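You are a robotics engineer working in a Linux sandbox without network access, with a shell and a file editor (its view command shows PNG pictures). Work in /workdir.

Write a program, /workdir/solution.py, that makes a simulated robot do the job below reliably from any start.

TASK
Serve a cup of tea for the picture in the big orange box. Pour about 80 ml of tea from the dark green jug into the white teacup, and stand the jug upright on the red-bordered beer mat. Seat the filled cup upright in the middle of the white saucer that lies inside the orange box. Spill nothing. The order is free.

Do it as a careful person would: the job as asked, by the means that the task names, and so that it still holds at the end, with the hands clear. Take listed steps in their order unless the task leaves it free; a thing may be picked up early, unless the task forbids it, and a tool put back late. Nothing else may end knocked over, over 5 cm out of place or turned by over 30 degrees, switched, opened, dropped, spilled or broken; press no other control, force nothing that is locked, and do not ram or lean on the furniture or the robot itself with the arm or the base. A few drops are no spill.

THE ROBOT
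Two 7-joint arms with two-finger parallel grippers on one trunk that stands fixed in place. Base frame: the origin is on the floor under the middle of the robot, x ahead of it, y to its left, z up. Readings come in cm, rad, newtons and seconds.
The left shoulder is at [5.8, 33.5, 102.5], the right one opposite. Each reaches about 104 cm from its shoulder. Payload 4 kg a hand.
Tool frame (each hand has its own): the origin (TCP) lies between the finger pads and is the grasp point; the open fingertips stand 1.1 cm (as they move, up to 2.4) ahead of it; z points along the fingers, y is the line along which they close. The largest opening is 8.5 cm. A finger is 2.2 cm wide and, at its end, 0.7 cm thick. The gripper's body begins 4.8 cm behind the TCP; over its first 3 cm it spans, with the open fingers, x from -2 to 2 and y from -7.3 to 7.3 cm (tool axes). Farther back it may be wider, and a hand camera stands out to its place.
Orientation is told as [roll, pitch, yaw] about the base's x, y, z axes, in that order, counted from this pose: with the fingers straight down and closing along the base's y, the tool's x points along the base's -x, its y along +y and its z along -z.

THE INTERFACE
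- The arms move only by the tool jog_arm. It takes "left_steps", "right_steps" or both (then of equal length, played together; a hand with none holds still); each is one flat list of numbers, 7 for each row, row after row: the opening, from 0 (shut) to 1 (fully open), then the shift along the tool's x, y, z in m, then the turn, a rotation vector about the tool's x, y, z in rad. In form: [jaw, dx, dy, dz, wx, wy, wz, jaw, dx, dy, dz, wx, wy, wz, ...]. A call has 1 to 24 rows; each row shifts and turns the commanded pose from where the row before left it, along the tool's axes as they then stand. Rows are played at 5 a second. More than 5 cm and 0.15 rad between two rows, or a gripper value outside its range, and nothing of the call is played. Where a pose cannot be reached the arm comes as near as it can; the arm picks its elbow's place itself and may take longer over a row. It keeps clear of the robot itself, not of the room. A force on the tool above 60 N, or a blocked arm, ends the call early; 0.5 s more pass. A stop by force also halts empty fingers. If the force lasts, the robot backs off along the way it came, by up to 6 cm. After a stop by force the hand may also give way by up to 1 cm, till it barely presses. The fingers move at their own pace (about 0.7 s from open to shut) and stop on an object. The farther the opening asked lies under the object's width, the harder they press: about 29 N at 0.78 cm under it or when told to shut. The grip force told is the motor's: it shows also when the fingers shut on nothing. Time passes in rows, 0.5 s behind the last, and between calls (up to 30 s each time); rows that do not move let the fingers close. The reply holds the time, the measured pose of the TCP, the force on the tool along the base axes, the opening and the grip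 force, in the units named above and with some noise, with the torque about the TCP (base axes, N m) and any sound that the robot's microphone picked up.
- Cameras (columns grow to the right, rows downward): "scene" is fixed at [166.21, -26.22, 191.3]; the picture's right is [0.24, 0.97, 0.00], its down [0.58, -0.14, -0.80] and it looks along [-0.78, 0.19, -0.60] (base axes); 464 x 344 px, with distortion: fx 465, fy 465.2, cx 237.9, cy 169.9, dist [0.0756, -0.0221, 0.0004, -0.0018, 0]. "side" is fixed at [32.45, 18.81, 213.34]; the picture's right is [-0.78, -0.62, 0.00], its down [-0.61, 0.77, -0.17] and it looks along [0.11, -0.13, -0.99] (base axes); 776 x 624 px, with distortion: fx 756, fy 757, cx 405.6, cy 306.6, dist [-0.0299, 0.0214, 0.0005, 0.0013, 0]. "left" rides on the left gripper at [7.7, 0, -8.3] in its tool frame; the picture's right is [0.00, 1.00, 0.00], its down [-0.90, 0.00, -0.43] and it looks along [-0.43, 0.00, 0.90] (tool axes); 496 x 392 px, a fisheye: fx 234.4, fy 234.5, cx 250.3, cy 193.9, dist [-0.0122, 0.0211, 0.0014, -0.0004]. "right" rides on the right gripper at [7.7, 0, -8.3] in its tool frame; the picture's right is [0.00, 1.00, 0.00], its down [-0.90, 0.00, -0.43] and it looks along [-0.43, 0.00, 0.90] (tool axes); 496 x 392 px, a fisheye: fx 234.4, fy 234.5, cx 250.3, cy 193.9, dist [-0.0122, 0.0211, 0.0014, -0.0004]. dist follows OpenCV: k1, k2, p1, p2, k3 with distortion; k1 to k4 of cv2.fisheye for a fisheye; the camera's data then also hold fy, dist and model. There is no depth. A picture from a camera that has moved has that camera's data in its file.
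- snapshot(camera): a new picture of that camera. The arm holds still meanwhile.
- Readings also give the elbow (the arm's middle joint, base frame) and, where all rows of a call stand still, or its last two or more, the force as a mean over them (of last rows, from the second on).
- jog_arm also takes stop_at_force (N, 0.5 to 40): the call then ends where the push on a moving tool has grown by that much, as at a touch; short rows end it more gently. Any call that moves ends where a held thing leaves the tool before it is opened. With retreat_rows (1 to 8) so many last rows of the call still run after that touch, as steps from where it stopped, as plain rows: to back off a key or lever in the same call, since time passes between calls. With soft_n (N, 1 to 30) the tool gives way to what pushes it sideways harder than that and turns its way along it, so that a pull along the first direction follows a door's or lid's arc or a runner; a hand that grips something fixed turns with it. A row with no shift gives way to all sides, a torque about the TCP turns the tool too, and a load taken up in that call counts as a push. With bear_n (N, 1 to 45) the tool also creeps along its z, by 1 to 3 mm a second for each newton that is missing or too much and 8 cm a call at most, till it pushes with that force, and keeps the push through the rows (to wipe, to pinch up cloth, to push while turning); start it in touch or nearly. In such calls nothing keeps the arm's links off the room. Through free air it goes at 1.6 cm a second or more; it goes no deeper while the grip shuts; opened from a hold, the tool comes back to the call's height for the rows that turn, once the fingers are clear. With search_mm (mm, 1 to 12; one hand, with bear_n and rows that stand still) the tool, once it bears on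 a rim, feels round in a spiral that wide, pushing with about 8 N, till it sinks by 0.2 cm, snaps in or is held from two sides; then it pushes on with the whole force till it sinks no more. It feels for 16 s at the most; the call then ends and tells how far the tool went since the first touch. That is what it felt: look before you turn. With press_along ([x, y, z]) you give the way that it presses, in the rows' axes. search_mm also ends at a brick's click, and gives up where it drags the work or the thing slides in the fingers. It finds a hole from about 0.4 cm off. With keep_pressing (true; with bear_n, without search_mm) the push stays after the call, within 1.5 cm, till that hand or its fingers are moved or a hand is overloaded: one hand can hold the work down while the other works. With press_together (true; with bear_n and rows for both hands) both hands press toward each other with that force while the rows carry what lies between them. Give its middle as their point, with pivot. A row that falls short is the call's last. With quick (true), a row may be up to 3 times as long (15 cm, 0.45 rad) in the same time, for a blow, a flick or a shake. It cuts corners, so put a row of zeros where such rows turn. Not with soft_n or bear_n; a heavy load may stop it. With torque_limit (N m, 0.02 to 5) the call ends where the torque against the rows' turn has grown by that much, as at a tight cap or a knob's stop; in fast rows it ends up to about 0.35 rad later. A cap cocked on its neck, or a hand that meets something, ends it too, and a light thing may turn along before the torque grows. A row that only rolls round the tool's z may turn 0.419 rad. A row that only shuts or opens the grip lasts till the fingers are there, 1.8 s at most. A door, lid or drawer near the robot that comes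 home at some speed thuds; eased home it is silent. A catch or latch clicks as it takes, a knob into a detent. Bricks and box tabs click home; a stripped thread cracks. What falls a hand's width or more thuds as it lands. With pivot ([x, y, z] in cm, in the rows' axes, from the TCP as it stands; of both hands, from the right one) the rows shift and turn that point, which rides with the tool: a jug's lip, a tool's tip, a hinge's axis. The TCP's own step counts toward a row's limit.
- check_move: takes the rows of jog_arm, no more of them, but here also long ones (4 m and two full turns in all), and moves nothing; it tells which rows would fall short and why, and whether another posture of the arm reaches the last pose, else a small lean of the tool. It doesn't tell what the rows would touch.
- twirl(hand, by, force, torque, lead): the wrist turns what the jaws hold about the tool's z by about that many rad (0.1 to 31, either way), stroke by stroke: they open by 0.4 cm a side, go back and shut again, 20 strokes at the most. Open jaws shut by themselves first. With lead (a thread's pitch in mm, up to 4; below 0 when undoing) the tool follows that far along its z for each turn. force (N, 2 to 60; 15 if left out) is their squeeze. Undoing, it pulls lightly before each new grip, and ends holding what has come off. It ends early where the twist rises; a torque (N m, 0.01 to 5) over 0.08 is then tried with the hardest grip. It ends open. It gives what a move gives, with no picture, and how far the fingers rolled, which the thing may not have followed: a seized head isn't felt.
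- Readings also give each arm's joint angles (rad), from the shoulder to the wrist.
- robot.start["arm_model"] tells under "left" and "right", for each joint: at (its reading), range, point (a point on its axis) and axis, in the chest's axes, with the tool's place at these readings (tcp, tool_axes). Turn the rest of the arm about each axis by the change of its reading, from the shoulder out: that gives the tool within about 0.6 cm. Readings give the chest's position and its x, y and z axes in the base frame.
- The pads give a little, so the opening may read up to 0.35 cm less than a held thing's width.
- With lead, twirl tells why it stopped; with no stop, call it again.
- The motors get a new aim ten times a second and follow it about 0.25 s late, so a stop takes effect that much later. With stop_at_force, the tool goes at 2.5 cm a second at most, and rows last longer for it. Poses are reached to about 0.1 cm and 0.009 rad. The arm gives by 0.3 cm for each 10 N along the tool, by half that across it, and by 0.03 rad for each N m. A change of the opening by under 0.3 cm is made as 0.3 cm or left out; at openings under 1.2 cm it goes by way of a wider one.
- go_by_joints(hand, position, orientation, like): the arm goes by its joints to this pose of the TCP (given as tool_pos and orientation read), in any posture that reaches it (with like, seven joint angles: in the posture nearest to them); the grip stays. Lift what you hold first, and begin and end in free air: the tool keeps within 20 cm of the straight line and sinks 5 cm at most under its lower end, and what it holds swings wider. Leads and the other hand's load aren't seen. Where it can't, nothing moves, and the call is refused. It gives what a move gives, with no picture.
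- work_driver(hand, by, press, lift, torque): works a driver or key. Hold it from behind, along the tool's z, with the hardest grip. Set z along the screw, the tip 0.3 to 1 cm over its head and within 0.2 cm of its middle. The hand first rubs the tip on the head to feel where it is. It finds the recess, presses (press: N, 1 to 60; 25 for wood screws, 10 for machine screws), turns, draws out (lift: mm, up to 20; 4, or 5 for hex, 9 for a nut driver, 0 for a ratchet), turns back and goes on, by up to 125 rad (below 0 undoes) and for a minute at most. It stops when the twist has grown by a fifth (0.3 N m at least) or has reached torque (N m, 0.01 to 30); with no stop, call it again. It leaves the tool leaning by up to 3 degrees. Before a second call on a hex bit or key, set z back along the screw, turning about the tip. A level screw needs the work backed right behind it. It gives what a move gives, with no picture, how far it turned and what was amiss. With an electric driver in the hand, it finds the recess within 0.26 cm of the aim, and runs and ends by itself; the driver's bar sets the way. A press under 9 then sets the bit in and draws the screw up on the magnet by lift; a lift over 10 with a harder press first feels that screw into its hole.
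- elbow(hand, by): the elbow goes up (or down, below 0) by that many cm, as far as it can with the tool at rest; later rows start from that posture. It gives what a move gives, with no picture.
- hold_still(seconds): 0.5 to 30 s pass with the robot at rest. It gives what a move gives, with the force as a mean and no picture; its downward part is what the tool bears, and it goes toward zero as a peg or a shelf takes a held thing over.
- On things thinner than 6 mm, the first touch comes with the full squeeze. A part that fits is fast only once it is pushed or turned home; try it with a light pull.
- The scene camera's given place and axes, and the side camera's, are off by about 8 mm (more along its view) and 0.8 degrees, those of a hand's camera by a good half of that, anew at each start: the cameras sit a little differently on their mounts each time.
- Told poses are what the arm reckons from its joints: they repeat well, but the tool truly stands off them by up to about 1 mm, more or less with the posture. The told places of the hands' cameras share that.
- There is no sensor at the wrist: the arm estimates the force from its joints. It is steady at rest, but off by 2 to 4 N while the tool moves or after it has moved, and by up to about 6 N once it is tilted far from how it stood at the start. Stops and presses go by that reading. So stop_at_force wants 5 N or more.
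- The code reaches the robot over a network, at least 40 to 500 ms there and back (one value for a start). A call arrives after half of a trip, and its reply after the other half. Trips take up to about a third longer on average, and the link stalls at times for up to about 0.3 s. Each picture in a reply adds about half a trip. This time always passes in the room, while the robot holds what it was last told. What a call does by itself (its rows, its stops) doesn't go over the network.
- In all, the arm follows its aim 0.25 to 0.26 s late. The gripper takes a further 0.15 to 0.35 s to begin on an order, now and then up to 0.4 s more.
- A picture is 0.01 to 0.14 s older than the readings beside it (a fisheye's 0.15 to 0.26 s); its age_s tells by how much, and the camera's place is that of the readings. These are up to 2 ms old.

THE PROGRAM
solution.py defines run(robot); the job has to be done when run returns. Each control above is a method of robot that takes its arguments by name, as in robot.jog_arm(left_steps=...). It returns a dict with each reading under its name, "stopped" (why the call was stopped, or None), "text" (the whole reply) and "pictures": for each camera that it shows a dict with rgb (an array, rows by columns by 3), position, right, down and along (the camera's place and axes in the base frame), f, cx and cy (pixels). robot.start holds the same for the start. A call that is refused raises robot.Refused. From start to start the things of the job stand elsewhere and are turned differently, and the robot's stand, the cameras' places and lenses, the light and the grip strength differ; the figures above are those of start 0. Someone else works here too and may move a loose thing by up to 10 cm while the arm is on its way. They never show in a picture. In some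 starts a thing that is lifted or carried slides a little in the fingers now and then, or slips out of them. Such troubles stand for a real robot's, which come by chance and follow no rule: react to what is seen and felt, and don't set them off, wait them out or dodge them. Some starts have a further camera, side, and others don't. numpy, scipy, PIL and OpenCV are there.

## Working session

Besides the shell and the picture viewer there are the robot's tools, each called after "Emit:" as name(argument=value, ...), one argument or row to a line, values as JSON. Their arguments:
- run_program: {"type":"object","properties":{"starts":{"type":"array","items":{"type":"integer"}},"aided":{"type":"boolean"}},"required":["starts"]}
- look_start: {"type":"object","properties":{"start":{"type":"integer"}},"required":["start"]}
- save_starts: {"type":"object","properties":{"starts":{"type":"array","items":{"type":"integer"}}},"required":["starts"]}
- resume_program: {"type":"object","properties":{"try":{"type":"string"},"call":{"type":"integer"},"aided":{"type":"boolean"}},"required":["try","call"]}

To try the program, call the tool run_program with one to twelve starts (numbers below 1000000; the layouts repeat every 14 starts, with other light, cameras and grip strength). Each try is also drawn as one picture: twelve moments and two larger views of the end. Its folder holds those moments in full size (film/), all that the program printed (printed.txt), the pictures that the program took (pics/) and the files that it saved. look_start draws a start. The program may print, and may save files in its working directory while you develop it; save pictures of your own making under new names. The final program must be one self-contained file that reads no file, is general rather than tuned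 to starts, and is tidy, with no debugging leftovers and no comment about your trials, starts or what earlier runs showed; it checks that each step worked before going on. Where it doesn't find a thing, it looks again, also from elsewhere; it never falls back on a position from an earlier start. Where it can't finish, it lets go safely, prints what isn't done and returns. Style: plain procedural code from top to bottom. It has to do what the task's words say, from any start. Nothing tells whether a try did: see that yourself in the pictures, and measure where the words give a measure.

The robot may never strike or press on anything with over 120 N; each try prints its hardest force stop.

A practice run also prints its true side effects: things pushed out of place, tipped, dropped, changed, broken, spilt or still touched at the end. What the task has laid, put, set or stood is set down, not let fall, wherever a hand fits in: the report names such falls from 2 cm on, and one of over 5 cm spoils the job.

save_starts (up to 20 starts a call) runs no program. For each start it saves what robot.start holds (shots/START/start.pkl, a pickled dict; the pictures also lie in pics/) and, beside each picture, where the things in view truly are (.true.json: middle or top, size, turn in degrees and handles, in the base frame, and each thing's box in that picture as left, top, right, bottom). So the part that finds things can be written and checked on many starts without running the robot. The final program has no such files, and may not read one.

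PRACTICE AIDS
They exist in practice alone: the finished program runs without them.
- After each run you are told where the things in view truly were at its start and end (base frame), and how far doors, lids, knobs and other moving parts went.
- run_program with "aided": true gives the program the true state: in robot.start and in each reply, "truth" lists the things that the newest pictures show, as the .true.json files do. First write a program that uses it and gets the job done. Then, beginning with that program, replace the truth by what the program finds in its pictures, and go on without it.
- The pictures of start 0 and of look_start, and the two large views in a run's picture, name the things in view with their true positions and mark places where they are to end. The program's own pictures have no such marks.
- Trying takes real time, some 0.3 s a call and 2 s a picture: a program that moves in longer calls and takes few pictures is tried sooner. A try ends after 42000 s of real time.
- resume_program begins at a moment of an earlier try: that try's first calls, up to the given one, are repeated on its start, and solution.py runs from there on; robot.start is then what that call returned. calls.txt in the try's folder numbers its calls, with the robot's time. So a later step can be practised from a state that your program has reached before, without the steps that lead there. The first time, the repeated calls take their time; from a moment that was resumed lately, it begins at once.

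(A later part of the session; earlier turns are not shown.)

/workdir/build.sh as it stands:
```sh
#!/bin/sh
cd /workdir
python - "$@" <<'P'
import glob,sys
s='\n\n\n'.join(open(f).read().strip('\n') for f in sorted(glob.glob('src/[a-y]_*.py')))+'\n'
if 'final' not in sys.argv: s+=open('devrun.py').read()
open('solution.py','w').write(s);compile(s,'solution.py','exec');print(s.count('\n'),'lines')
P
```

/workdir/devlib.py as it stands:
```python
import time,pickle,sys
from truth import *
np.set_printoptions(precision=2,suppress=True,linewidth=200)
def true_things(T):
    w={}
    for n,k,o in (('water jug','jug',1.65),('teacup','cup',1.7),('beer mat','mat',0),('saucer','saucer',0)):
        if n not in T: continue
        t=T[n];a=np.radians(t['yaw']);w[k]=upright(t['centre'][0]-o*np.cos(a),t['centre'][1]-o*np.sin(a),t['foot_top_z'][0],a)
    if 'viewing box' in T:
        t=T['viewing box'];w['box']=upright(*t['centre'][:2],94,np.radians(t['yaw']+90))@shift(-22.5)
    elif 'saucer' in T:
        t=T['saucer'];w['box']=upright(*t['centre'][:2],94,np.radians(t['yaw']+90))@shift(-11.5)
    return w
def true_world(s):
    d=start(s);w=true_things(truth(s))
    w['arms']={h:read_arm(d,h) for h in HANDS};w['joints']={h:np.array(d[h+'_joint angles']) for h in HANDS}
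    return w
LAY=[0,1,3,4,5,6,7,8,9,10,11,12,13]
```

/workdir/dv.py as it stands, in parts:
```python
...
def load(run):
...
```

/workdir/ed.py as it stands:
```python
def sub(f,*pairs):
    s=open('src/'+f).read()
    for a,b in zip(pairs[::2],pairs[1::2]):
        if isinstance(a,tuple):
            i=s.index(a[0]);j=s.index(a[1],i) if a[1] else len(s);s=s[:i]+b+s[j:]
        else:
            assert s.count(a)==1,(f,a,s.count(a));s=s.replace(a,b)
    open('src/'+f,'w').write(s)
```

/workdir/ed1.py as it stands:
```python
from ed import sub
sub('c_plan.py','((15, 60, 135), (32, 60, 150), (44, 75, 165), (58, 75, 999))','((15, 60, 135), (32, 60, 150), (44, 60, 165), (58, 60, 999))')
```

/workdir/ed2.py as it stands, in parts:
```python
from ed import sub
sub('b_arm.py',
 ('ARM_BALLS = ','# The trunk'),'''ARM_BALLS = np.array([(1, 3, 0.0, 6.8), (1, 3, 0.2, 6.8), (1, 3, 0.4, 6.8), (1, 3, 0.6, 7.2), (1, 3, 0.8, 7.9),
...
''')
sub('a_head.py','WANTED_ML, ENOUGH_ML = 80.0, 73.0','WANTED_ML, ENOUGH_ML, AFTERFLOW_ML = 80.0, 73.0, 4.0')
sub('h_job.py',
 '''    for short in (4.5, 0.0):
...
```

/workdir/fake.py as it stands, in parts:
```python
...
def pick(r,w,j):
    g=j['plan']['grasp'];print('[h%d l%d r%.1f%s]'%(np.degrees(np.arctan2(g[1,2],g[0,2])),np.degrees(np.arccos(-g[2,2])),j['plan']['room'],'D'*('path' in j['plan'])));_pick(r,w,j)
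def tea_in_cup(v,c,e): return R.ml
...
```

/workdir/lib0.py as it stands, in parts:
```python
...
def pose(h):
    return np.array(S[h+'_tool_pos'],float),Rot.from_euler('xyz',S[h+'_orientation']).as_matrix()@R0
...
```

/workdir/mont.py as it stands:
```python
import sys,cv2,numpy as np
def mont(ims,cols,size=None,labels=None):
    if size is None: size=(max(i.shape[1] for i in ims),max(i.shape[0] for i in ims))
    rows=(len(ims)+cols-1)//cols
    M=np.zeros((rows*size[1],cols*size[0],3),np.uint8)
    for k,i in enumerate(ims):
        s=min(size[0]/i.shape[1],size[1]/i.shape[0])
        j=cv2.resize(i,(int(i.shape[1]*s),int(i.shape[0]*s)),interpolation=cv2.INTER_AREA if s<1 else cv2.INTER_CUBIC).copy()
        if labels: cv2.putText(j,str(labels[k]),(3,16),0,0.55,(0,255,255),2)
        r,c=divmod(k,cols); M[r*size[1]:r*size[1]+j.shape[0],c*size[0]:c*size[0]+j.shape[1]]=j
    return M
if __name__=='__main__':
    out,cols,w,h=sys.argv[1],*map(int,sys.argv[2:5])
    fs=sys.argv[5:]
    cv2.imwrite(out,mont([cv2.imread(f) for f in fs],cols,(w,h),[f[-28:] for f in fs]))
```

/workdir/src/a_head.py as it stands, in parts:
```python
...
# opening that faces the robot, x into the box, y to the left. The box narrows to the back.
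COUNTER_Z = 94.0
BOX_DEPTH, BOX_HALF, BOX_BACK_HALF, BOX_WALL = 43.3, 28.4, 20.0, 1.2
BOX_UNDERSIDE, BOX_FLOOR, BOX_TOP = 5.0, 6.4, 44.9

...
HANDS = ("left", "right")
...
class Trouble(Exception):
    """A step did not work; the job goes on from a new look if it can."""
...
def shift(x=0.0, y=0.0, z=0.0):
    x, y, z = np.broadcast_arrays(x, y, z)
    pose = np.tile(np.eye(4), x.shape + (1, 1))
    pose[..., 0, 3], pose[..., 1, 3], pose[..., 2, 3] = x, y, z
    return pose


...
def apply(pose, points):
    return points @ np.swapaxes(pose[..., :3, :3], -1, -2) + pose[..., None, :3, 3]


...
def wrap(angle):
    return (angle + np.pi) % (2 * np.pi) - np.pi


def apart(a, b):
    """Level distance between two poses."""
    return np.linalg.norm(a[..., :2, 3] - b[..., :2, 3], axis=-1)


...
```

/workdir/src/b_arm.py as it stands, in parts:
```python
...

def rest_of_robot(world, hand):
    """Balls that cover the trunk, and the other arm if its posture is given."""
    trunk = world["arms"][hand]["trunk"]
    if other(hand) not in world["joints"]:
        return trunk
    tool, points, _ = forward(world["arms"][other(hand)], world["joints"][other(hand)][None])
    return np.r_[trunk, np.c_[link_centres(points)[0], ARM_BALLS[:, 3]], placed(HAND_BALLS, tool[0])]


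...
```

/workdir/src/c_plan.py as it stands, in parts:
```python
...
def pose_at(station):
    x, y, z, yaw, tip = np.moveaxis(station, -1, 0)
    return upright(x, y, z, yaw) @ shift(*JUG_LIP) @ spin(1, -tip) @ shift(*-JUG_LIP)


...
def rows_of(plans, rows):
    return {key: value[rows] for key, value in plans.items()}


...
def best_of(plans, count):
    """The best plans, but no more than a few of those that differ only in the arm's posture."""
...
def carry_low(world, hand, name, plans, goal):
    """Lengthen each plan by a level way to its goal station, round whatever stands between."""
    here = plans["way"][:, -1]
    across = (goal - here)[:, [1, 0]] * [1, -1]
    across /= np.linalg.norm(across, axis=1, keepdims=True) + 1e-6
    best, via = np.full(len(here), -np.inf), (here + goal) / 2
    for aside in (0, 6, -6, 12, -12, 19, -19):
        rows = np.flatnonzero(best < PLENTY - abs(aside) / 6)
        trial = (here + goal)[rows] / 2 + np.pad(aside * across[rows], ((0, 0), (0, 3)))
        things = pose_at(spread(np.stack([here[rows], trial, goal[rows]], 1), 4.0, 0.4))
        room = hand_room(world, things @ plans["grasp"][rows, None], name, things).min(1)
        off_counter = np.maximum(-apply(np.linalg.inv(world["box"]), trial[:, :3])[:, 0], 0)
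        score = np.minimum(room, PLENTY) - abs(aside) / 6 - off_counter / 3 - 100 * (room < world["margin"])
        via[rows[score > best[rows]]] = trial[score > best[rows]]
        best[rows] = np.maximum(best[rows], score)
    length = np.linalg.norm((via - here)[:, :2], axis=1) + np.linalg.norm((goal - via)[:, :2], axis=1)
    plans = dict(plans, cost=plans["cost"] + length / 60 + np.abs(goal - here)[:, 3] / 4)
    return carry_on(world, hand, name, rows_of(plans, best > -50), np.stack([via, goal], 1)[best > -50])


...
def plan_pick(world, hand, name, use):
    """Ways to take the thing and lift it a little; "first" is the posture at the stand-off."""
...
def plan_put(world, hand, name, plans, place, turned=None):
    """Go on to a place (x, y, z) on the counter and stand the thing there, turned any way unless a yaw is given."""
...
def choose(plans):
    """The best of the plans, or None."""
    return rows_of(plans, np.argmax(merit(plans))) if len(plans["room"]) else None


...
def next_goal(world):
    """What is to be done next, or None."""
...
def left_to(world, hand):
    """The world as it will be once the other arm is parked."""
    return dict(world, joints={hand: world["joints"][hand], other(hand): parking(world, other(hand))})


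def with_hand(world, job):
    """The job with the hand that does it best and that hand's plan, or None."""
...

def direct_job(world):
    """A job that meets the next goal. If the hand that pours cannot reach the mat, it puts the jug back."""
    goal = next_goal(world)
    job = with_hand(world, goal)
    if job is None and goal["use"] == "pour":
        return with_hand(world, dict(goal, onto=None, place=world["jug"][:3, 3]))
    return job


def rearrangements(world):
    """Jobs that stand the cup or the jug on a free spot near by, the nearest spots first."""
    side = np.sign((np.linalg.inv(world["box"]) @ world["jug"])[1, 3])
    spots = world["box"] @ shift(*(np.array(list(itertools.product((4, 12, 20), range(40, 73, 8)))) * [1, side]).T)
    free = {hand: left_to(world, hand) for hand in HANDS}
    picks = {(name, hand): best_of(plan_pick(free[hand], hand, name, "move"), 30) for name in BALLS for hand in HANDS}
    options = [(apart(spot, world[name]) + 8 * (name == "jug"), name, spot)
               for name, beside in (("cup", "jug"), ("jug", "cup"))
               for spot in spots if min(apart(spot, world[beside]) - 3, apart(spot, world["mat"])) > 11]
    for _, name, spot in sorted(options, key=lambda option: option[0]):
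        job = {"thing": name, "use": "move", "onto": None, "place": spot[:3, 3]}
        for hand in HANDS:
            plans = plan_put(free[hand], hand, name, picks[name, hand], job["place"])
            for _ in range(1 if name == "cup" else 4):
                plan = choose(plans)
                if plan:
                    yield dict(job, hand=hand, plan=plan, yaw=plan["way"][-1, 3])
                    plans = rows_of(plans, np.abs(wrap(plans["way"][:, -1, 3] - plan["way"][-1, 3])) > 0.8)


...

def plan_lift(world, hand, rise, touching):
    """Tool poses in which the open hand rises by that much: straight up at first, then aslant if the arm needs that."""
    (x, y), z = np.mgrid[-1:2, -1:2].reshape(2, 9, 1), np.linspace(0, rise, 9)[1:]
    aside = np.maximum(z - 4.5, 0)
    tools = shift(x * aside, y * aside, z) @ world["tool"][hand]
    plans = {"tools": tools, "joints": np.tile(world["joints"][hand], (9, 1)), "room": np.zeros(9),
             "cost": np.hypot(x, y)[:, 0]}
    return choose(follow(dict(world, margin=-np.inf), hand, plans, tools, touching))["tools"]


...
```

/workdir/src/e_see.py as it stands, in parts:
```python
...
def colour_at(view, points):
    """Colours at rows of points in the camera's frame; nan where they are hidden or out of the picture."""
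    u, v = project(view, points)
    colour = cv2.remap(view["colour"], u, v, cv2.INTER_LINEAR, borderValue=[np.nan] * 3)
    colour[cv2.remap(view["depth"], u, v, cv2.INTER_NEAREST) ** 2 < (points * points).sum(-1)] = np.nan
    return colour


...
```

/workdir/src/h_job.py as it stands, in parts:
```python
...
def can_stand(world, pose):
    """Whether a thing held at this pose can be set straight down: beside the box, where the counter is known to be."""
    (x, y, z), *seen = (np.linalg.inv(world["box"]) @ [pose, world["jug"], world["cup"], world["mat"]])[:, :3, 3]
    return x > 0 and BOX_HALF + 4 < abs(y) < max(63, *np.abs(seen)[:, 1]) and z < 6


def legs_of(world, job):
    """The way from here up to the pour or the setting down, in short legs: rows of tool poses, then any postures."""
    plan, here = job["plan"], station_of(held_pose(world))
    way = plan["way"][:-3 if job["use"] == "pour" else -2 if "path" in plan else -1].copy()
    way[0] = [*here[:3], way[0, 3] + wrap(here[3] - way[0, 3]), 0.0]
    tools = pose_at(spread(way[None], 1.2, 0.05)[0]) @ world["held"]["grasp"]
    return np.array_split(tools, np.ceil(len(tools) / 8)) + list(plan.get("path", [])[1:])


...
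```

View /workdir/my/b.png

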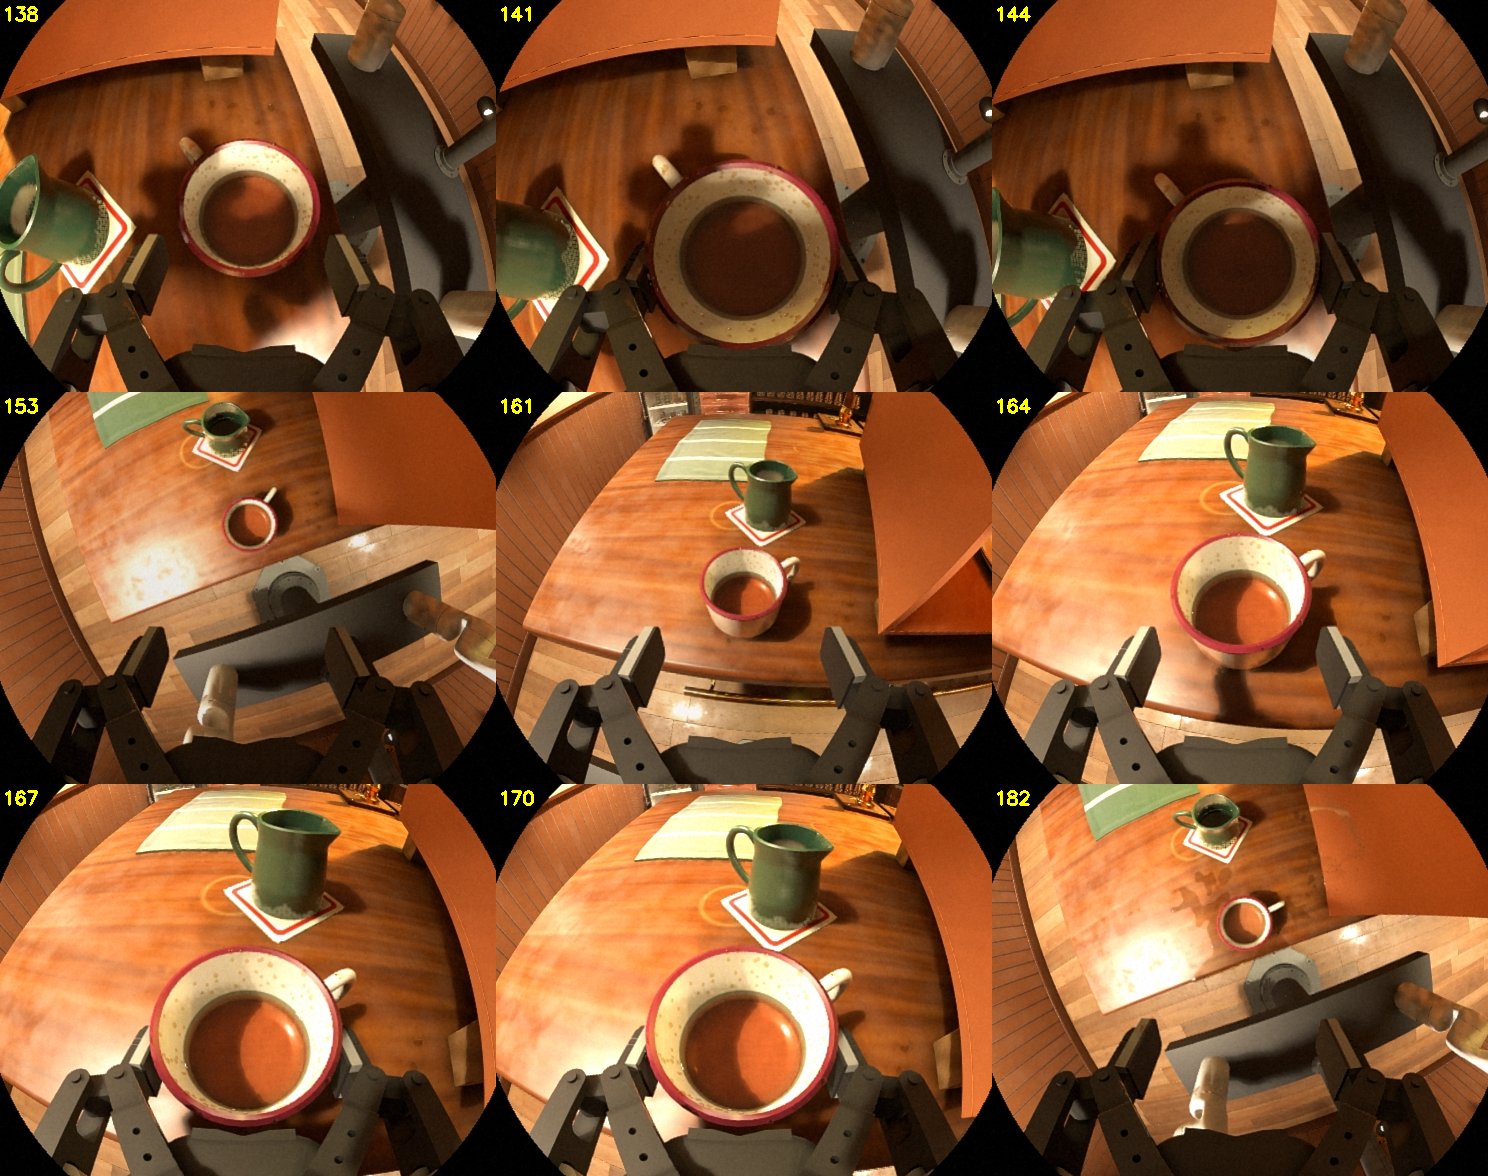

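View /workdir/my/a.png

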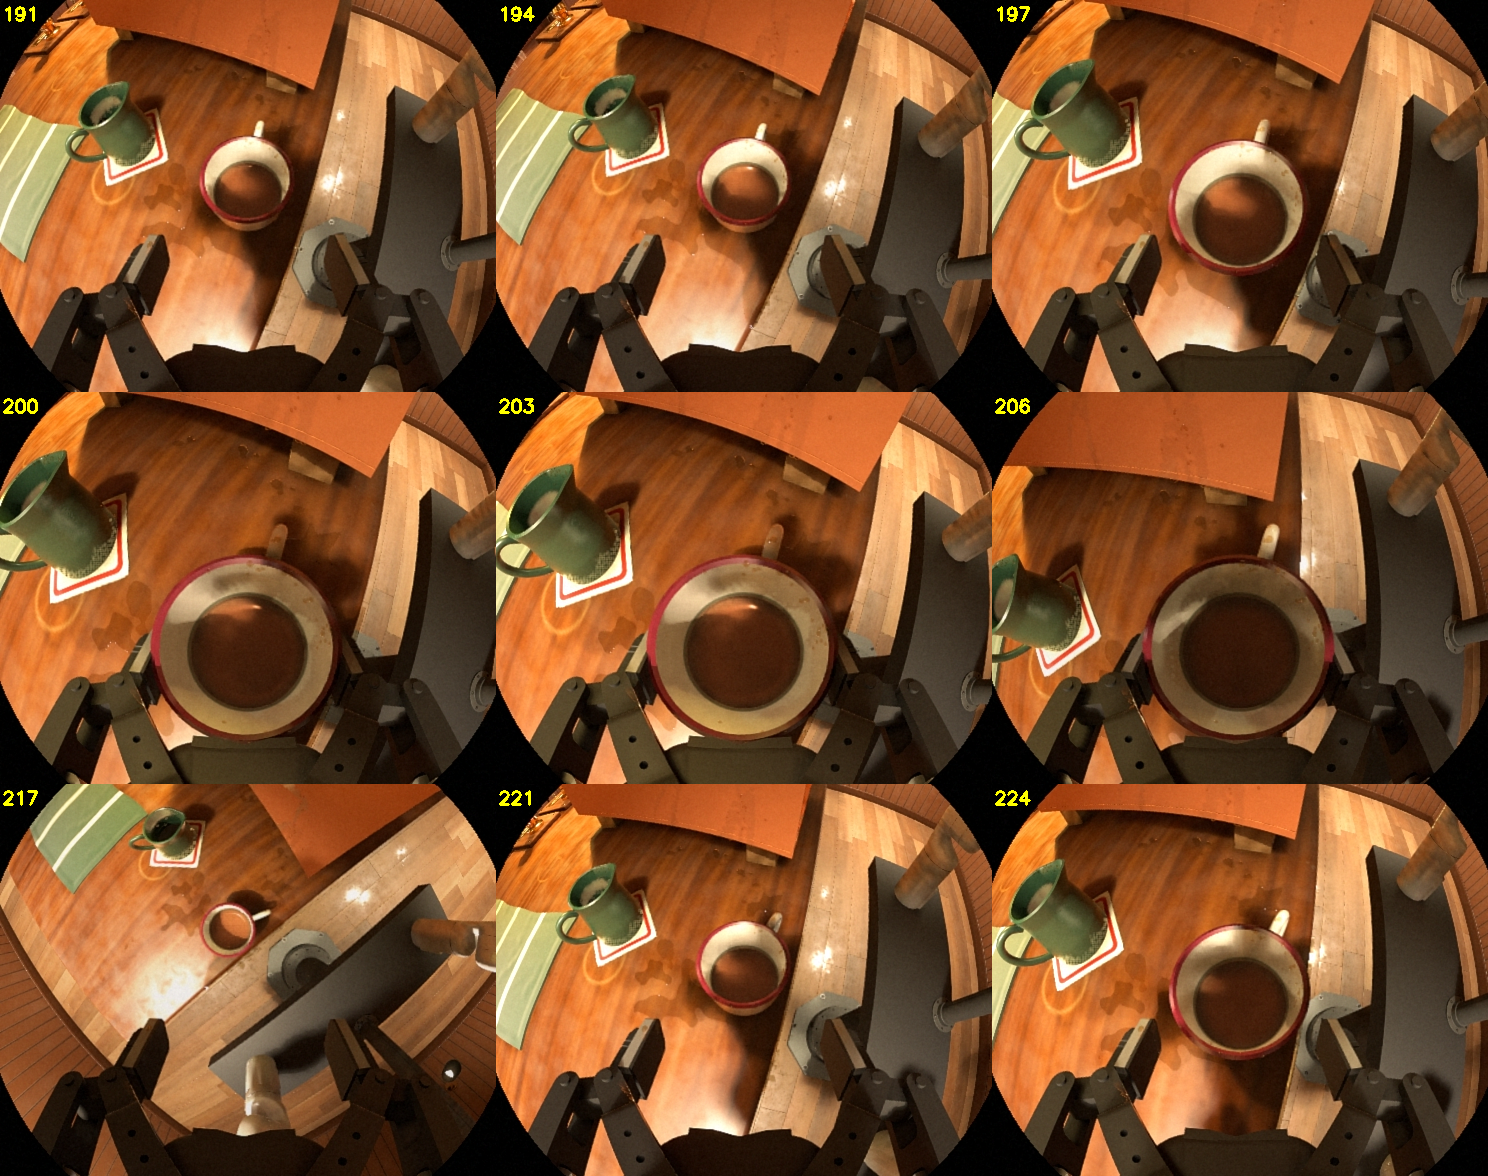

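```bash
cd /workdir && cat > z12.py <<'E'
exec(open('dv.py').read())
ims=[]
for run in sys.argv[1:]:
    S=load(run);B=[a['box'] for i,tag,v,p,w,a,W in S if tag.startswith('pick')][0];C=[]
    x,y=np.meshgrid(np.arange(-15,45,.25),np.arange(25,105,.25));X=np.stack([x,y,0*x],-1)
    for i,tag,v,p,w,a,W in S:
        if v['fisheye'] and v['eye'][2,3]>115 and not w['held'] and (np.linalg.inv(B)@v['eye'])[1,3]>30: C.append(np.exp(colour_at(v,apply(np.linalg.inv(v['eye'])@B,X)))-10)
    im=np.ascontiguousarray((np.clip(np.nan_to_num(np.nanmedian(C[:9],0))/255,0,1)**.65*255).astype(np.uint8)[...,::-1])
    im[(63-25)*4,::3]=(255,255,0);im[::3,60]=(255,255,0);im[::6,80]=(255,255,0)
    cv2.putText(im,str(int(run[9:])%14),(2,20),0,.7,(0,255,255),2);ims.append(im)
cv2.imwrite('my/b.png',mont(ims,6))
E
OMP_NUM_THREADS=1 python z12.py $(ls runs | grep -E '^027_' | grep -v 265) 023_start251 2>/dev/null
```

```text
(no output)
```

View /workdir/my/b.png

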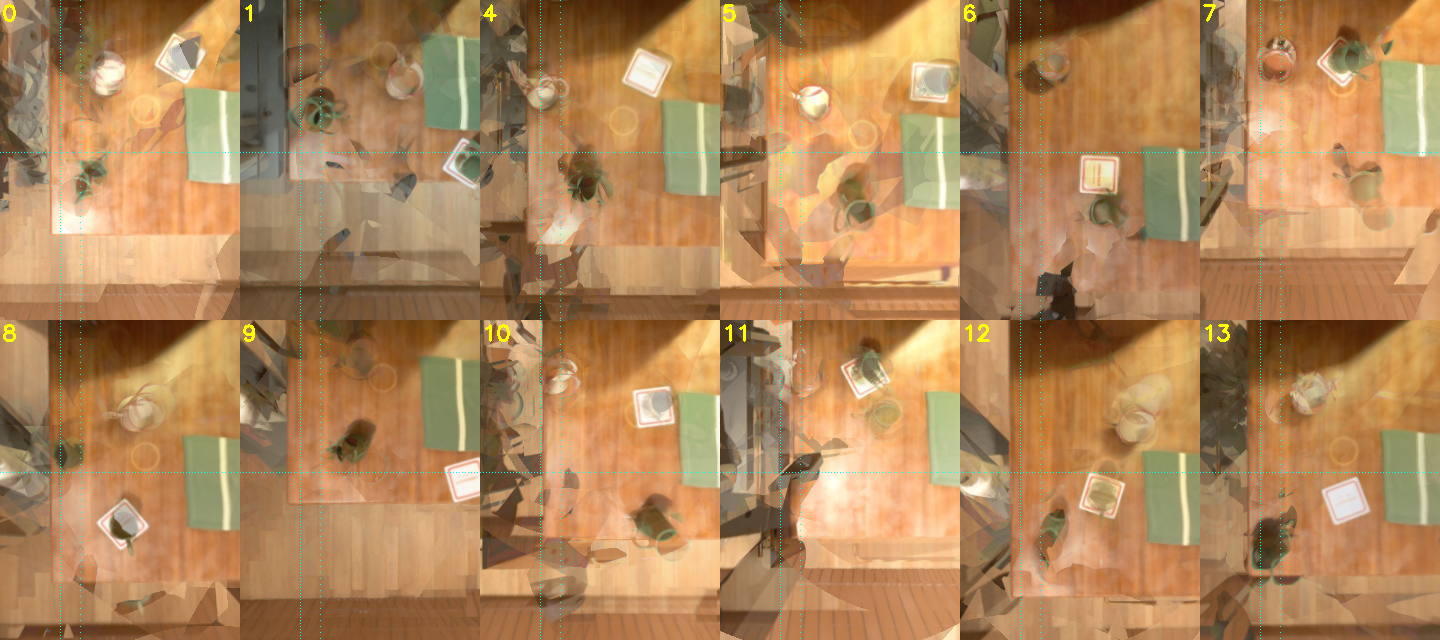

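```bash
cd /workdir && python - <<'E'
from ed import sub
sub('a_head.py','''COUNTER_Z = 94.0
''','''COUNTER_Z = 94.0
COUNTER_FRONT, COUNTER_END = 7.0, 64.0  # the counter reaches at least to this x and y, with room for a thing's foot
''')
sub('b_arm.py','''def rest_of_robot(''','''def overhang(world, places):
    """How far these places lie beyond the part of the counter that is sure to be there, or on which things stand."""
    x, y, _ = apply(np.linalg.inv(world["box"]), places).T
    things = (np.linalg.inv(world["box"]) @ [world["jug"], world["cup"], world["mat"]])[:, :2, 3]
    return np.maximum(min(COUNTER_FRONT, *things[:, 0]) - x, np.abs(y) - max(COUNTER_END, *np.abs(things[:, 1])))


def rest_of_robot(''')
sub('c_plan.py','''        off_counter = np.maximum(-apply(np.linalg.inv(world["box"]), trial[:, :3])[:, 0], 0)
''','''        off_counter = np.maximum(overhang(world, trial[:, :3]), 0)
''','''itertools.product((4, 12, 20), range(40, 73, 8)))) * [1, side]).T)
''','''itertools.product((7, 13, 20), range(40, 73, 8)))) * [1, side]).T)
    spots = spots[overhang(world, spots[:, :3, 3]) < 0.5]
''')
sub('h_job.py',('''    (x, y, z), *seen = (''','\n\n\ndef legs_of'),'''    _, y, z = (np.linalg.inv(world["box"]) @ pose)[:3, 3]
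    return overhang(world, pose[None, :3, 3])[0] < 1.0 and abs(y) > BOX_HALF + 4 and z < 6''')
E
python - <<'E'
s=open('/workdir/fake.py').read()
s=s.replace("'D'*('path' in j['plan'])));","'D'*('path' in j['plan'])+' o%.0f'%overhang(w,j['plan']['way'][:,:3]).max()+(' to %s'%apply(np.linalg.inv(w['box']),j['place'][None])[0,:2].round() if 'place' in j else '')));")
open('/workdir/fake.py','w').write(s)
E
./build.sh; (OMP_NUM_THREADS=1 timeout 560 python fake.py 0 1 0.3 9 23 37 0 14 10 24 > /tmp/f1.txt 2>&1 &); OMP_NUM_THREADS=1 timeout 560 python fake.py 0 1 0.3 4 18 32 13 27 28 38 > /tmp/f2.txt 2>&1; cat /tmp/f1.txt /tmp/f2.txt | sed 's/ (.*//' | cut -c1-330
```

```text
1686 lines
9 left move cup. | [h150 l32 r3.1 o-8 to [20. 40.]] | left pour jug. | [h-156 l38 r1.6 o0] | left serve cup. | [h165 l44 r1.0D o-4] | Done, with about 76 ml of tea in cup. t=310 cpu=20 low 0.2 jug 0.1 cup 0.0
4 left move jug. | [h-167 l32 r3.3 o0 to [13. 64.]] | right pour jug. | [h156 l32 r1.1 o6] | right serve cup. | [h0 l44 r1.0D o0] | Done, with about 76 ml of tea in cup. t=396 cpu=37 low -0.4 jug 0.1 cup 0.0
18 left move jug. | [h-156 l32 r3.7 o0 to [13. 64.]] | right pour jug. | [h156 l38 r1.5 o6] | right serve cup. | [h0 l44 r1.0D o0] | Done, with about 76 ml of tea in cup. t=392 cpu=50 low -2.2 jug 0.2 cup 0.2
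32 left move jug. | [h-156 l32 r3.8 o0 to [ 7. 64.]] | right pour jug. | [h156 l32 r1.5 o6] | right serve cup. | [h0 l44 r0.7D o0] | {sp0.5} | Done, with about 76 ml of tea in cup. t=382 cpu=40 low -2.1 jug 0.1 cup 0.1
13 left move cup. | [h-14 l44 r4.0 o-6 to [ 7. 56.]] | right pour jug. | [h-167 l32 r0.8 o2] | right serve cup. | [h29 l44 r0.9D o0] | Done, with about 76 ml of tea in cup. t=374 cpu=47 low -1.2 jug 0.1 cup 0.3
27 left move cup. | [h-14 l44 r4.0 o-6 to [ 7. 48.]] | right move cup. | [h0 l58 r4.0 o-6 to [ 7. 64.]] | right pour jug. | [h-168 l26 r1.2 o0] | right serve cup. | [h59 l44 r1.0D o0] | {sp0.5} | Done, with about 76 ml of tea in cup. t=405 cpu=136 low 1.0 jug 0.3 cup 0.1
28 left move cup. | [h165 l44 r4.0 o-4 to [20. 56.]] | left pour jug. | [h156 l26 r1.3 o6] | right serve cup. | [h-180 l44 r1.0 o15] | Done, with about 76 ml of tea in cup. t=359 cpu=42 low 1.4 jug 0.2 cup 0.1
38 left move cup. | [h-14 l44 r4.0 o0 to [ 7. 48.]] | left pour jug. | [h-156 l38 r1.4 o0] | left serve cup. | [h0 l44 r1.0D o0] | Done, with about 76 ml of tea in cup. t=283 cpu=56 low 1.7 jug 0.2 cup 0.1
```

```bash
cd /workdir && sleep 120; cat /tmp/f1.txt | sed 's/ (.*//' | cut -c1-600; pgrep -fa fake.py; ls shots | sort -n | awk '{if ($1%14==9) print}' | xargs
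```

```text
9 left move cup. | [h150 l32 r3.1 o-8 to [20. 40.]] | left pour jug. | [h-156 l38 r1.6 o0] | left serve cup. | [h165 l44 r1.0D o-4] | Done, with about 76 ml of tea in cup. t=310 cpu=20 low 0.2 jug 0.1 cup 0.0
23 left pour jug. | [h-156 l38 r0.0 o-6 to [13. 57.]] | left move jug. | [h-44 l10 r4.0 o0] | left move jug. | [h-44 l10 r4.0 o-0 to [20. 64.]] | left move jug. | [h-44 l10 r4.0 o0] | left move jug. | [h-44 l10 r4.0 o-0 to [20. 64.]] | left move jug. | [h-44 l10 r4.0 o0] | left move jug. | [h-44 l10 r4.0 o0 to [20. 64.]] | left move jug. | [h-44 l10 r4.0 o0] | left move jug. | [h-44 l10 r4.0 o-0 to [20. 64.]] | left move jug. | [h-44 l10 r4.0 o0] | left move jug. | [h-44 l10 r4.0 o-0 to [20. 64.]] | left move jug. | [h-44 l10 r4.0 o0] | left move jug. | [h-44 l10 r4.0 o-0 to [20. 64.]] | left 
37 left move cup. | [h150 l32 r3.4 o-7 to [20. 40.]] | left pour jug. | [h-156 l32 r1.4 o-7 to [14. 57.]] | left move jug. | [h-45 l29 r4.0 o0] | left serve cup. | [h165 l44 r1.0D o-5] | Done, with about 76 ml of tea in cup. t=341 cpu=32 low 0.5 jug 0.1 cup 0.3
5078 timeout 560 python fake.py 0 1 0.3 9 23 37 0 14 10 24
9 23 37 107 121 135
```

```bash
cd /workdir && cat > z13.py <<'E'
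exec(open('dv.py').read())
def show(tag,W):
    I=np.linalg.inv(W['box']);print(tag,'shoulders',[apply(I,W['arms'][h]['points'][1:2])[0].round().tolist() for h in HANDS],{k:(I@W[k])[:2,3].round(1).tolist() for k in ('jug','cup')},end=' ')
    for h in HANDS:
        for m in (.6,0):
            p=plan_pick(left_to(dict(W,margin=m),h),h,'cup','move');g=p['grasp']
            print(h,m,len(g),sorted({(int(np.degrees(np.arctan2(x[1,2],x[0,2])).round()),int(np.degrees(np.arccos(-x[2,2])).round())) for x in g}) if m else '',end='; ')
    print()
for n in (9,23,37,107,121,135): show(n,true_world(n))
E
OMP_NUM_THREADS=1 python z13.py;  cat /tmp/f1.txt | sed 's/ (.*//' | cut -c1-300 | tail -4
```

```text
9 shoulders [[-17.0, 45.0, 8.0], [-65.0, -2.0, 8.0]] {'jug': [13.8, 56.9], 'cup': [14.5, 35.3]} left 0.6 82 [(-180, 15), (-180, 32), (30, 15), (45, 15), (45, 32), (60, 15), (60, 32), (150, 15), (150, 32), (165, 15), (165, 32)]; left 0 109 ; right 0.6 0 []; right 0 0 ; 
23 shoulders [[-18.0, 46.0, 8.0], [-65.0, -2.0, 8.0]] {'jug': [13.8, 56.9], 'cup': [14.5, 35.3]} left 0.6 79 [(-180, 15), (-180, 32), (30, 15), (45, 15), (45, 32), (60, 15), (60, 32), (150, 15), (150, 32), (165, 15), (165, 32)]; left 0 124 ; right 0.6 0 []; right 0 0 ; 
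37 shoulders [[-18.0, 46.0, 8.0], [-65.0, -2.0, 8.0]] {'jug': [13.8, 56.9], 'cup': [14.5, 35.3]} left 0.6 91 [(-180, 15), (-180, 32), (30, 15), (45, 15), (45, 32), (60, 15), (60, 32), (150, 15), (150, 32), (165, 15), (165, 32)]; left 0 114 ; right 0.6 0 []; right 0 0 ; 
107 shoulders [[-18.0, 46.0, 8.0], [-65.0, -2.0, 8.0]] {'jug': [13.8, 56.9], 'cup': [14.5, 35.3]} left 0.6 86 [(-180, 15), (-180, 32), (30, 15), (45, 15), (45, 32), (60, 15), (60, 32), (150, 15), (150, 32), (165, 15), (165, 32)]; left 0 109 ; right 0.6 0 []; right 0 0 ; 
121 shoulders [[-18.0, 46.0, 8.0], [-65.0, -2.0, 8.0]] {'jug': [13.8, 56.9], 'cup': [14.5, 35.3]} left 0.6 87 [(-180, 15), (-180, 32), (30, 15), (45, 15), (45, 32), (60, 15), (60, 32), (150, 15), (150, 32), (165, 15), (165, 32)]; left 0 127 ; right 0.6 0 []; right 0 0 ; 
135 shoulders [[-18.0, 46.0, 8.0], [-65.0, -2.0, 8.0]] {'jug': [13.8, 56.9], 'cup': [14.5, 35.3]} left 0.6 87 [(-180, 15), (-180, 32), (30, 15), (45, 15), (45, 32), (60, 15), (60, 32), (150, 15), (150, 32), (165, 15), (165, 32)]; left 0 115 ; right 0.6 0 []; right 0 0 ; 
9 left move cup. | [h150 l32 r3.1 o-8 to [20. 40.]] | left pour jug. | [h-156 l38 r1.6 o0] | left serve cup. | [h165 l44 r1.0D o-4] | Done, with about 76 ml of tea in cup. t=310 cpu=20 low 0.2 jug 0.1 cup 0.0
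23 left pour jug. | [h-156 l38 r0.0 o-6 to [13. 57.]] | left move jug. | [h-44 l10 r4.0 o0] | left move jug. | [h-44 l10 r4.0 o-0 to [20. 64.]] | left move jug. | [h-44 l10 r4.0 o0] | left move jug. | [h-44 l10 r4.0 o-0 to [20. 64.]] | left move jug. | [h-44 l10 r4.0 o0] | left move jug. | [h-44 l10
37 left move cup. | [h150 l32 r3.4 o-7 to [20. 40.]] | left pour jug. | [h-156 l32 r1.4 o-7 to [14. 57.]] | left move jug. | [h-45 l29 r4.0 o0] | left serve cup. | [h165 l44 r1.0D o-5] | Done, with about 76 ml of tea in cup. t=341 cpu=32 low 0.5 jug 0.1 cup 0.3
```

```bash
cd /workdir && pkill -f fake.py; python - <<'E'
from ed import sub
sub('c_plan.py',('def direct_job(world):','def plan_lift('),'''def direct_job(world, goal):
    """A job that meets the goal. If the hand that pours cannot reach the mat, it puts the jug back."""
    job = with_hand(world, goal)
    if job is None and goal["use"] == "pour":
        return with_hand(world, dict(goal, onto=None, place=world["jug"][:3, 3]))
    return job


def rearrangements(world, goal):
    """Jobs that stand the cup, or the jug if the goal is about that, on a free spot near by; the nearest first."""
    side = np.sign((np.linalg.inv(world["box"]) @ world["jug"])[1, 3])
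    x, y = np.mgrid[7:26:6, 40:77:6].reshape(2, -1)
    spots = world["box"] @ shift(x, side * y)
    spots = spots[overhang(world, spots[:, :3, 3]) < 0.5]
    beside = {"cup": "jug", "jug": "cup"} if goal["thing"] == "jug" else {"cup": "jug"}
    free = {hand: left_to(world, hand) for hand in HANDS}
    picks = {(name, hand): best_of(plan_pick(free[hand], hand, name, "move"), 30) for name in beside for hand in HANDS}
    options = [(apart(spot, world[name]) + 8 * (name == "jug"), name, spot) for name in beside for spot in spots
               if min(apart(spot, world[beside[name]]) - 3, apart(spot, world["mat"])) > 11]
    for _, name, spot in sorted(options, key=lambda option: option[0]):
        job = {"thing": name, "use": "move", "onto": None, "place": spot[:3, 3]}
        for hand in HANDS:
            plans = plan_put(free[hand], hand, name, picks[name, hand], job["place"])
            for _ in range(4 if name == goal["thing"] else 1):
                plan = choose(plans)
                if plan:
                    yield dict(job, hand=hand, plan=plan, yaw=plan["way"][-1, 3])
                    plans = rows_of(plans, np.abs(wrap(plans["way"][:, -1, 3] - plan["way"][-1, 3])) > 0.8)


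def next_job(world):
    """The job to do now: straight for the next goal, else one that makes that possible with room to spare."""
    goal = next_goal(world)
    for margin in (0.6, 0.0):
        job = direct_job(dict(world, margin=margin), goal) or direct_job(dict(world, margin=0.7 * margin), goal)
        if job:
            return job
        for job in rearrangements(dict(world, margin=margin), goal):
            if direct_job({**world, "margin": 1.5 * margin, job["thing"]: pose_at(job["plan"]["way"][-1])}, goal):
                return job
    world["lost"] |= {"jug", "cup"}
    raise Trouble(f"the arms find no way to handle the {goal['thing']}")


''')
E
./build.sh; ls shots | sort -n | awk '{a[$1%14]=a[$1%14]" "$1} END{for(k in a) print k":"a[k]}' | sort -n | xargs; (OMP_NUM_THREADS=1 python fake.py 0 1 0.3 23 9 37 107 121 135 0 14 28 10 24 38 > /tmp/f1.txt 2>&1 &); (OMP_NUM_THREADS=1 python fake.py 0 1 0.3 4 18 32 13 27 1 3 5 6 7 8 11 12 > /tmp/f2.txt 2>&1 &); sleep 570; cat /tmp/f1.txt /tmp/f2.txt | sed 's/ (.*//' | cut -c1-330
```

```text
1687 lines
0: 0 14 28 1: 1 15 29 99 113 3: 3 17 31 4: 4 18 32 102 116 130 144 158 5: 5 19 33 6: 6 20 34 104 7: 7 21 35 105 8: 8 22 36 106 120 9: 9 23 37 107 121 135 10: 10 24 38 11: 11 25 39 109 12: 12 26 40 110 124 13: 13 27 111 125 139
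23 left move cup. | [h150 l32 r2.8 o-7 to [19. 40.]] | left pour jug. | [h-156 l38 r1.1 o0] | left serve cup. | [h165 l44 r1.0D o-5] | Done, with about 76 ml of tea in cup. t=302 cpu=37 low -1.8 jug 0.3 cup 0.0
9 left move cup. | [h150 l32 r3.1 o-8 to [19. 40.]] | left pour jug. | [h-156 l26 r0.7 o0] | left serve cup. | [h165 l44 r1.0D o-4] | Done, with about 76 ml of tea in cup. t=321 cpu=36 low 0.2 jug 0.2 cup 0.1
37 left move cup. | [h150 l32 r3.4 o-7 to [19. 40.]] | left pour jug. | [h-156 l32 r1.0 o0] | left serve cup. | [h165 l44 r1.0D o-5] | Done, with about 76 ml of tea in cup. t=311 cpu=38 low 1.0 jug 0.2 cup 0.3
107 left move cup. | [h150 l32 r4.0 o-6 to [13. 40.]] | left pour jug. | [h-167 l38 r0.9 o-7 to [14. 58.]] | left move jug. | [h-167 l32 r4.0 o0] | left serve cup. | [h165 l44 r1.0D o-4] | Done, with about 76 ml of tea in cup. t=327 cpu=36 low 0.7 jug 0.2 cup 0.1
121 left move cup. | [h150 l32 r3.5 o-6 to [13. 40.]] | left pour jug. | [h-156 l26 r0.7 o0] | left move cup. | [h150 l32 r4.0 o-6 to [13. 40.]] | left serve cup. | [h-165 l44 r1.0D o-5] | Done, with about 76 ml of tea in cup. t=364 cpu=58 low 1.2 jug 0.3 cup 0.2
135 left move cup. | [h150 l32 r2.7 o-6 to [13. 40.]] | left pour jug. | [h-156 l26 r0.8 o0] | left move cup. | [h150 l32 r4.0 o-6 to [13. 40.]] | left serve cup. | [h-180 l44 r1.0D o-5] | Done, with about 76 ml of tea in cup. t=366 cpu=53 low 1.2 jug 0.2 cup 0.3
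0 left move jug. | [h150 l11 r4.0 o0 to [ 7. 70.]] | left pour jug. | [h-156 l26 r1.8 o0] | right serve cup. | [h-180 l44 r1.0 o15] | Done, with about 76 ml of tea in cup. t=360 cpu=72 low 2.0 jug 0.1 cup 0.4
14 left move jug. | [h150 l11 r4.0 o0 to [ 7. 70.]] | left pour jug. | [h-156 l26 r2.0 o0] | right serve cup. | [h165 l44 r1.0 o15] | Done, with about 76 ml of tea in cup. t=366 cpu=71 low 1.3 jug 0.1 cup 0.1
28 left move jug. | [h150 l11 r4.0 o0 to [ 7. 70.]] | left pour jug. | [h-156 l32 r1.6 o0] | right serve cup. | [h-165 l44 r1.0 o15] | Done, with about 76 ml of tea in cup. t=381 cpu=66 low 0.3 jug 0.2 cup 0.1
10 left move cup. | [h-14 l44 r4.0 o0 to [ 7. 52.]] | left pour jug. | [h-156 l32 r2.3 o0] | right serve cup. | [h14 l44 r1.0D o0] | Done, with about 76 ml of tea in cup. t=354 cpu=79 low -3.3 jug 0.1 cup 0.2
4 left move jug. | [h-156 l32 r3.7 o0 to [13. 64.]] | right pour jug. | [h156 l32 r1.6 o6] | right serve cup. | [h0 l44 r1.0D o0] | Done, with about 76 ml of tea in cup. t=384 cpu=85 low 0.1 jug 0.2 cup 0.2
18 left move jug. | [h-167 l32 r3.3 o0 to [13. 64.]] | right pour jug. | [h156 l32 r1.6 o6] | right serve cup. | [h0 l44 r1.0D o0] | Done, with about 76 ml of tea in cup. t=401 cpu=99 low -1.4 jug 0.2 cup 0.2
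32 left move jug. | [h-156 l32 r3.8 o0 to [ 7. 64.]] | right pour jug. | [h156 l38 r0.6 o6] | right serve cup. | [h0 l44 r1.0D o0] | Done, with about 76 ml of tea in cup. t=372 cpu=96 low -3.0 jug 0.1 cup 0.2
13 left move cup. | [h-14 l44 r4.0 o-11 to [13. 58.]] | right pour jug. | [h-168 l26 r1.1 o0] | right serve cup. | [h45 l44 r1.0D o-4] | {sp0.5} | Done, with about 76 ml of tea in cup. t=361 cpu=88 low -2.0 jug 0.1 cup 0.3
27 left move cup. | [h-14 l44 r4.0 o-10 to [13. 58.]] | right pour jug. | [h-156 l26 r1.1 o0] | right serve cup. | [h45 l44 r0.9D o-4] | Done, with about 76 ml of tea in cup. t=387 cpu=97 low -2.8 jug 0.2 cup 0.0
1 left pour jug. | [h-156 l32 r2.3 o0] | right serve cup. | [h59 l44 r1.0D o-5] | Done, with about 76 ml of tea in cup. t=308 cpu=43 low -4.0 jug 0.1 cup 0.1
3 left pour jug. | [h-168 l26 r1.2 o0] | right serve cup. | [h165 l44 r1.0 o15] | Done, with about 76 ml of tea in cup. t=306 cpu=16 low 0.8 jug 0.0 cup 0.2
5 left pour jug. | [h-167 l38 r2.7 o0] | right serve cup. | [h-165 l44 r1.0 o15] | Done, with about 76 ml of tea in cup. t=309 cpu=27 low 1.9 jug 0.2 cup 0.2
```

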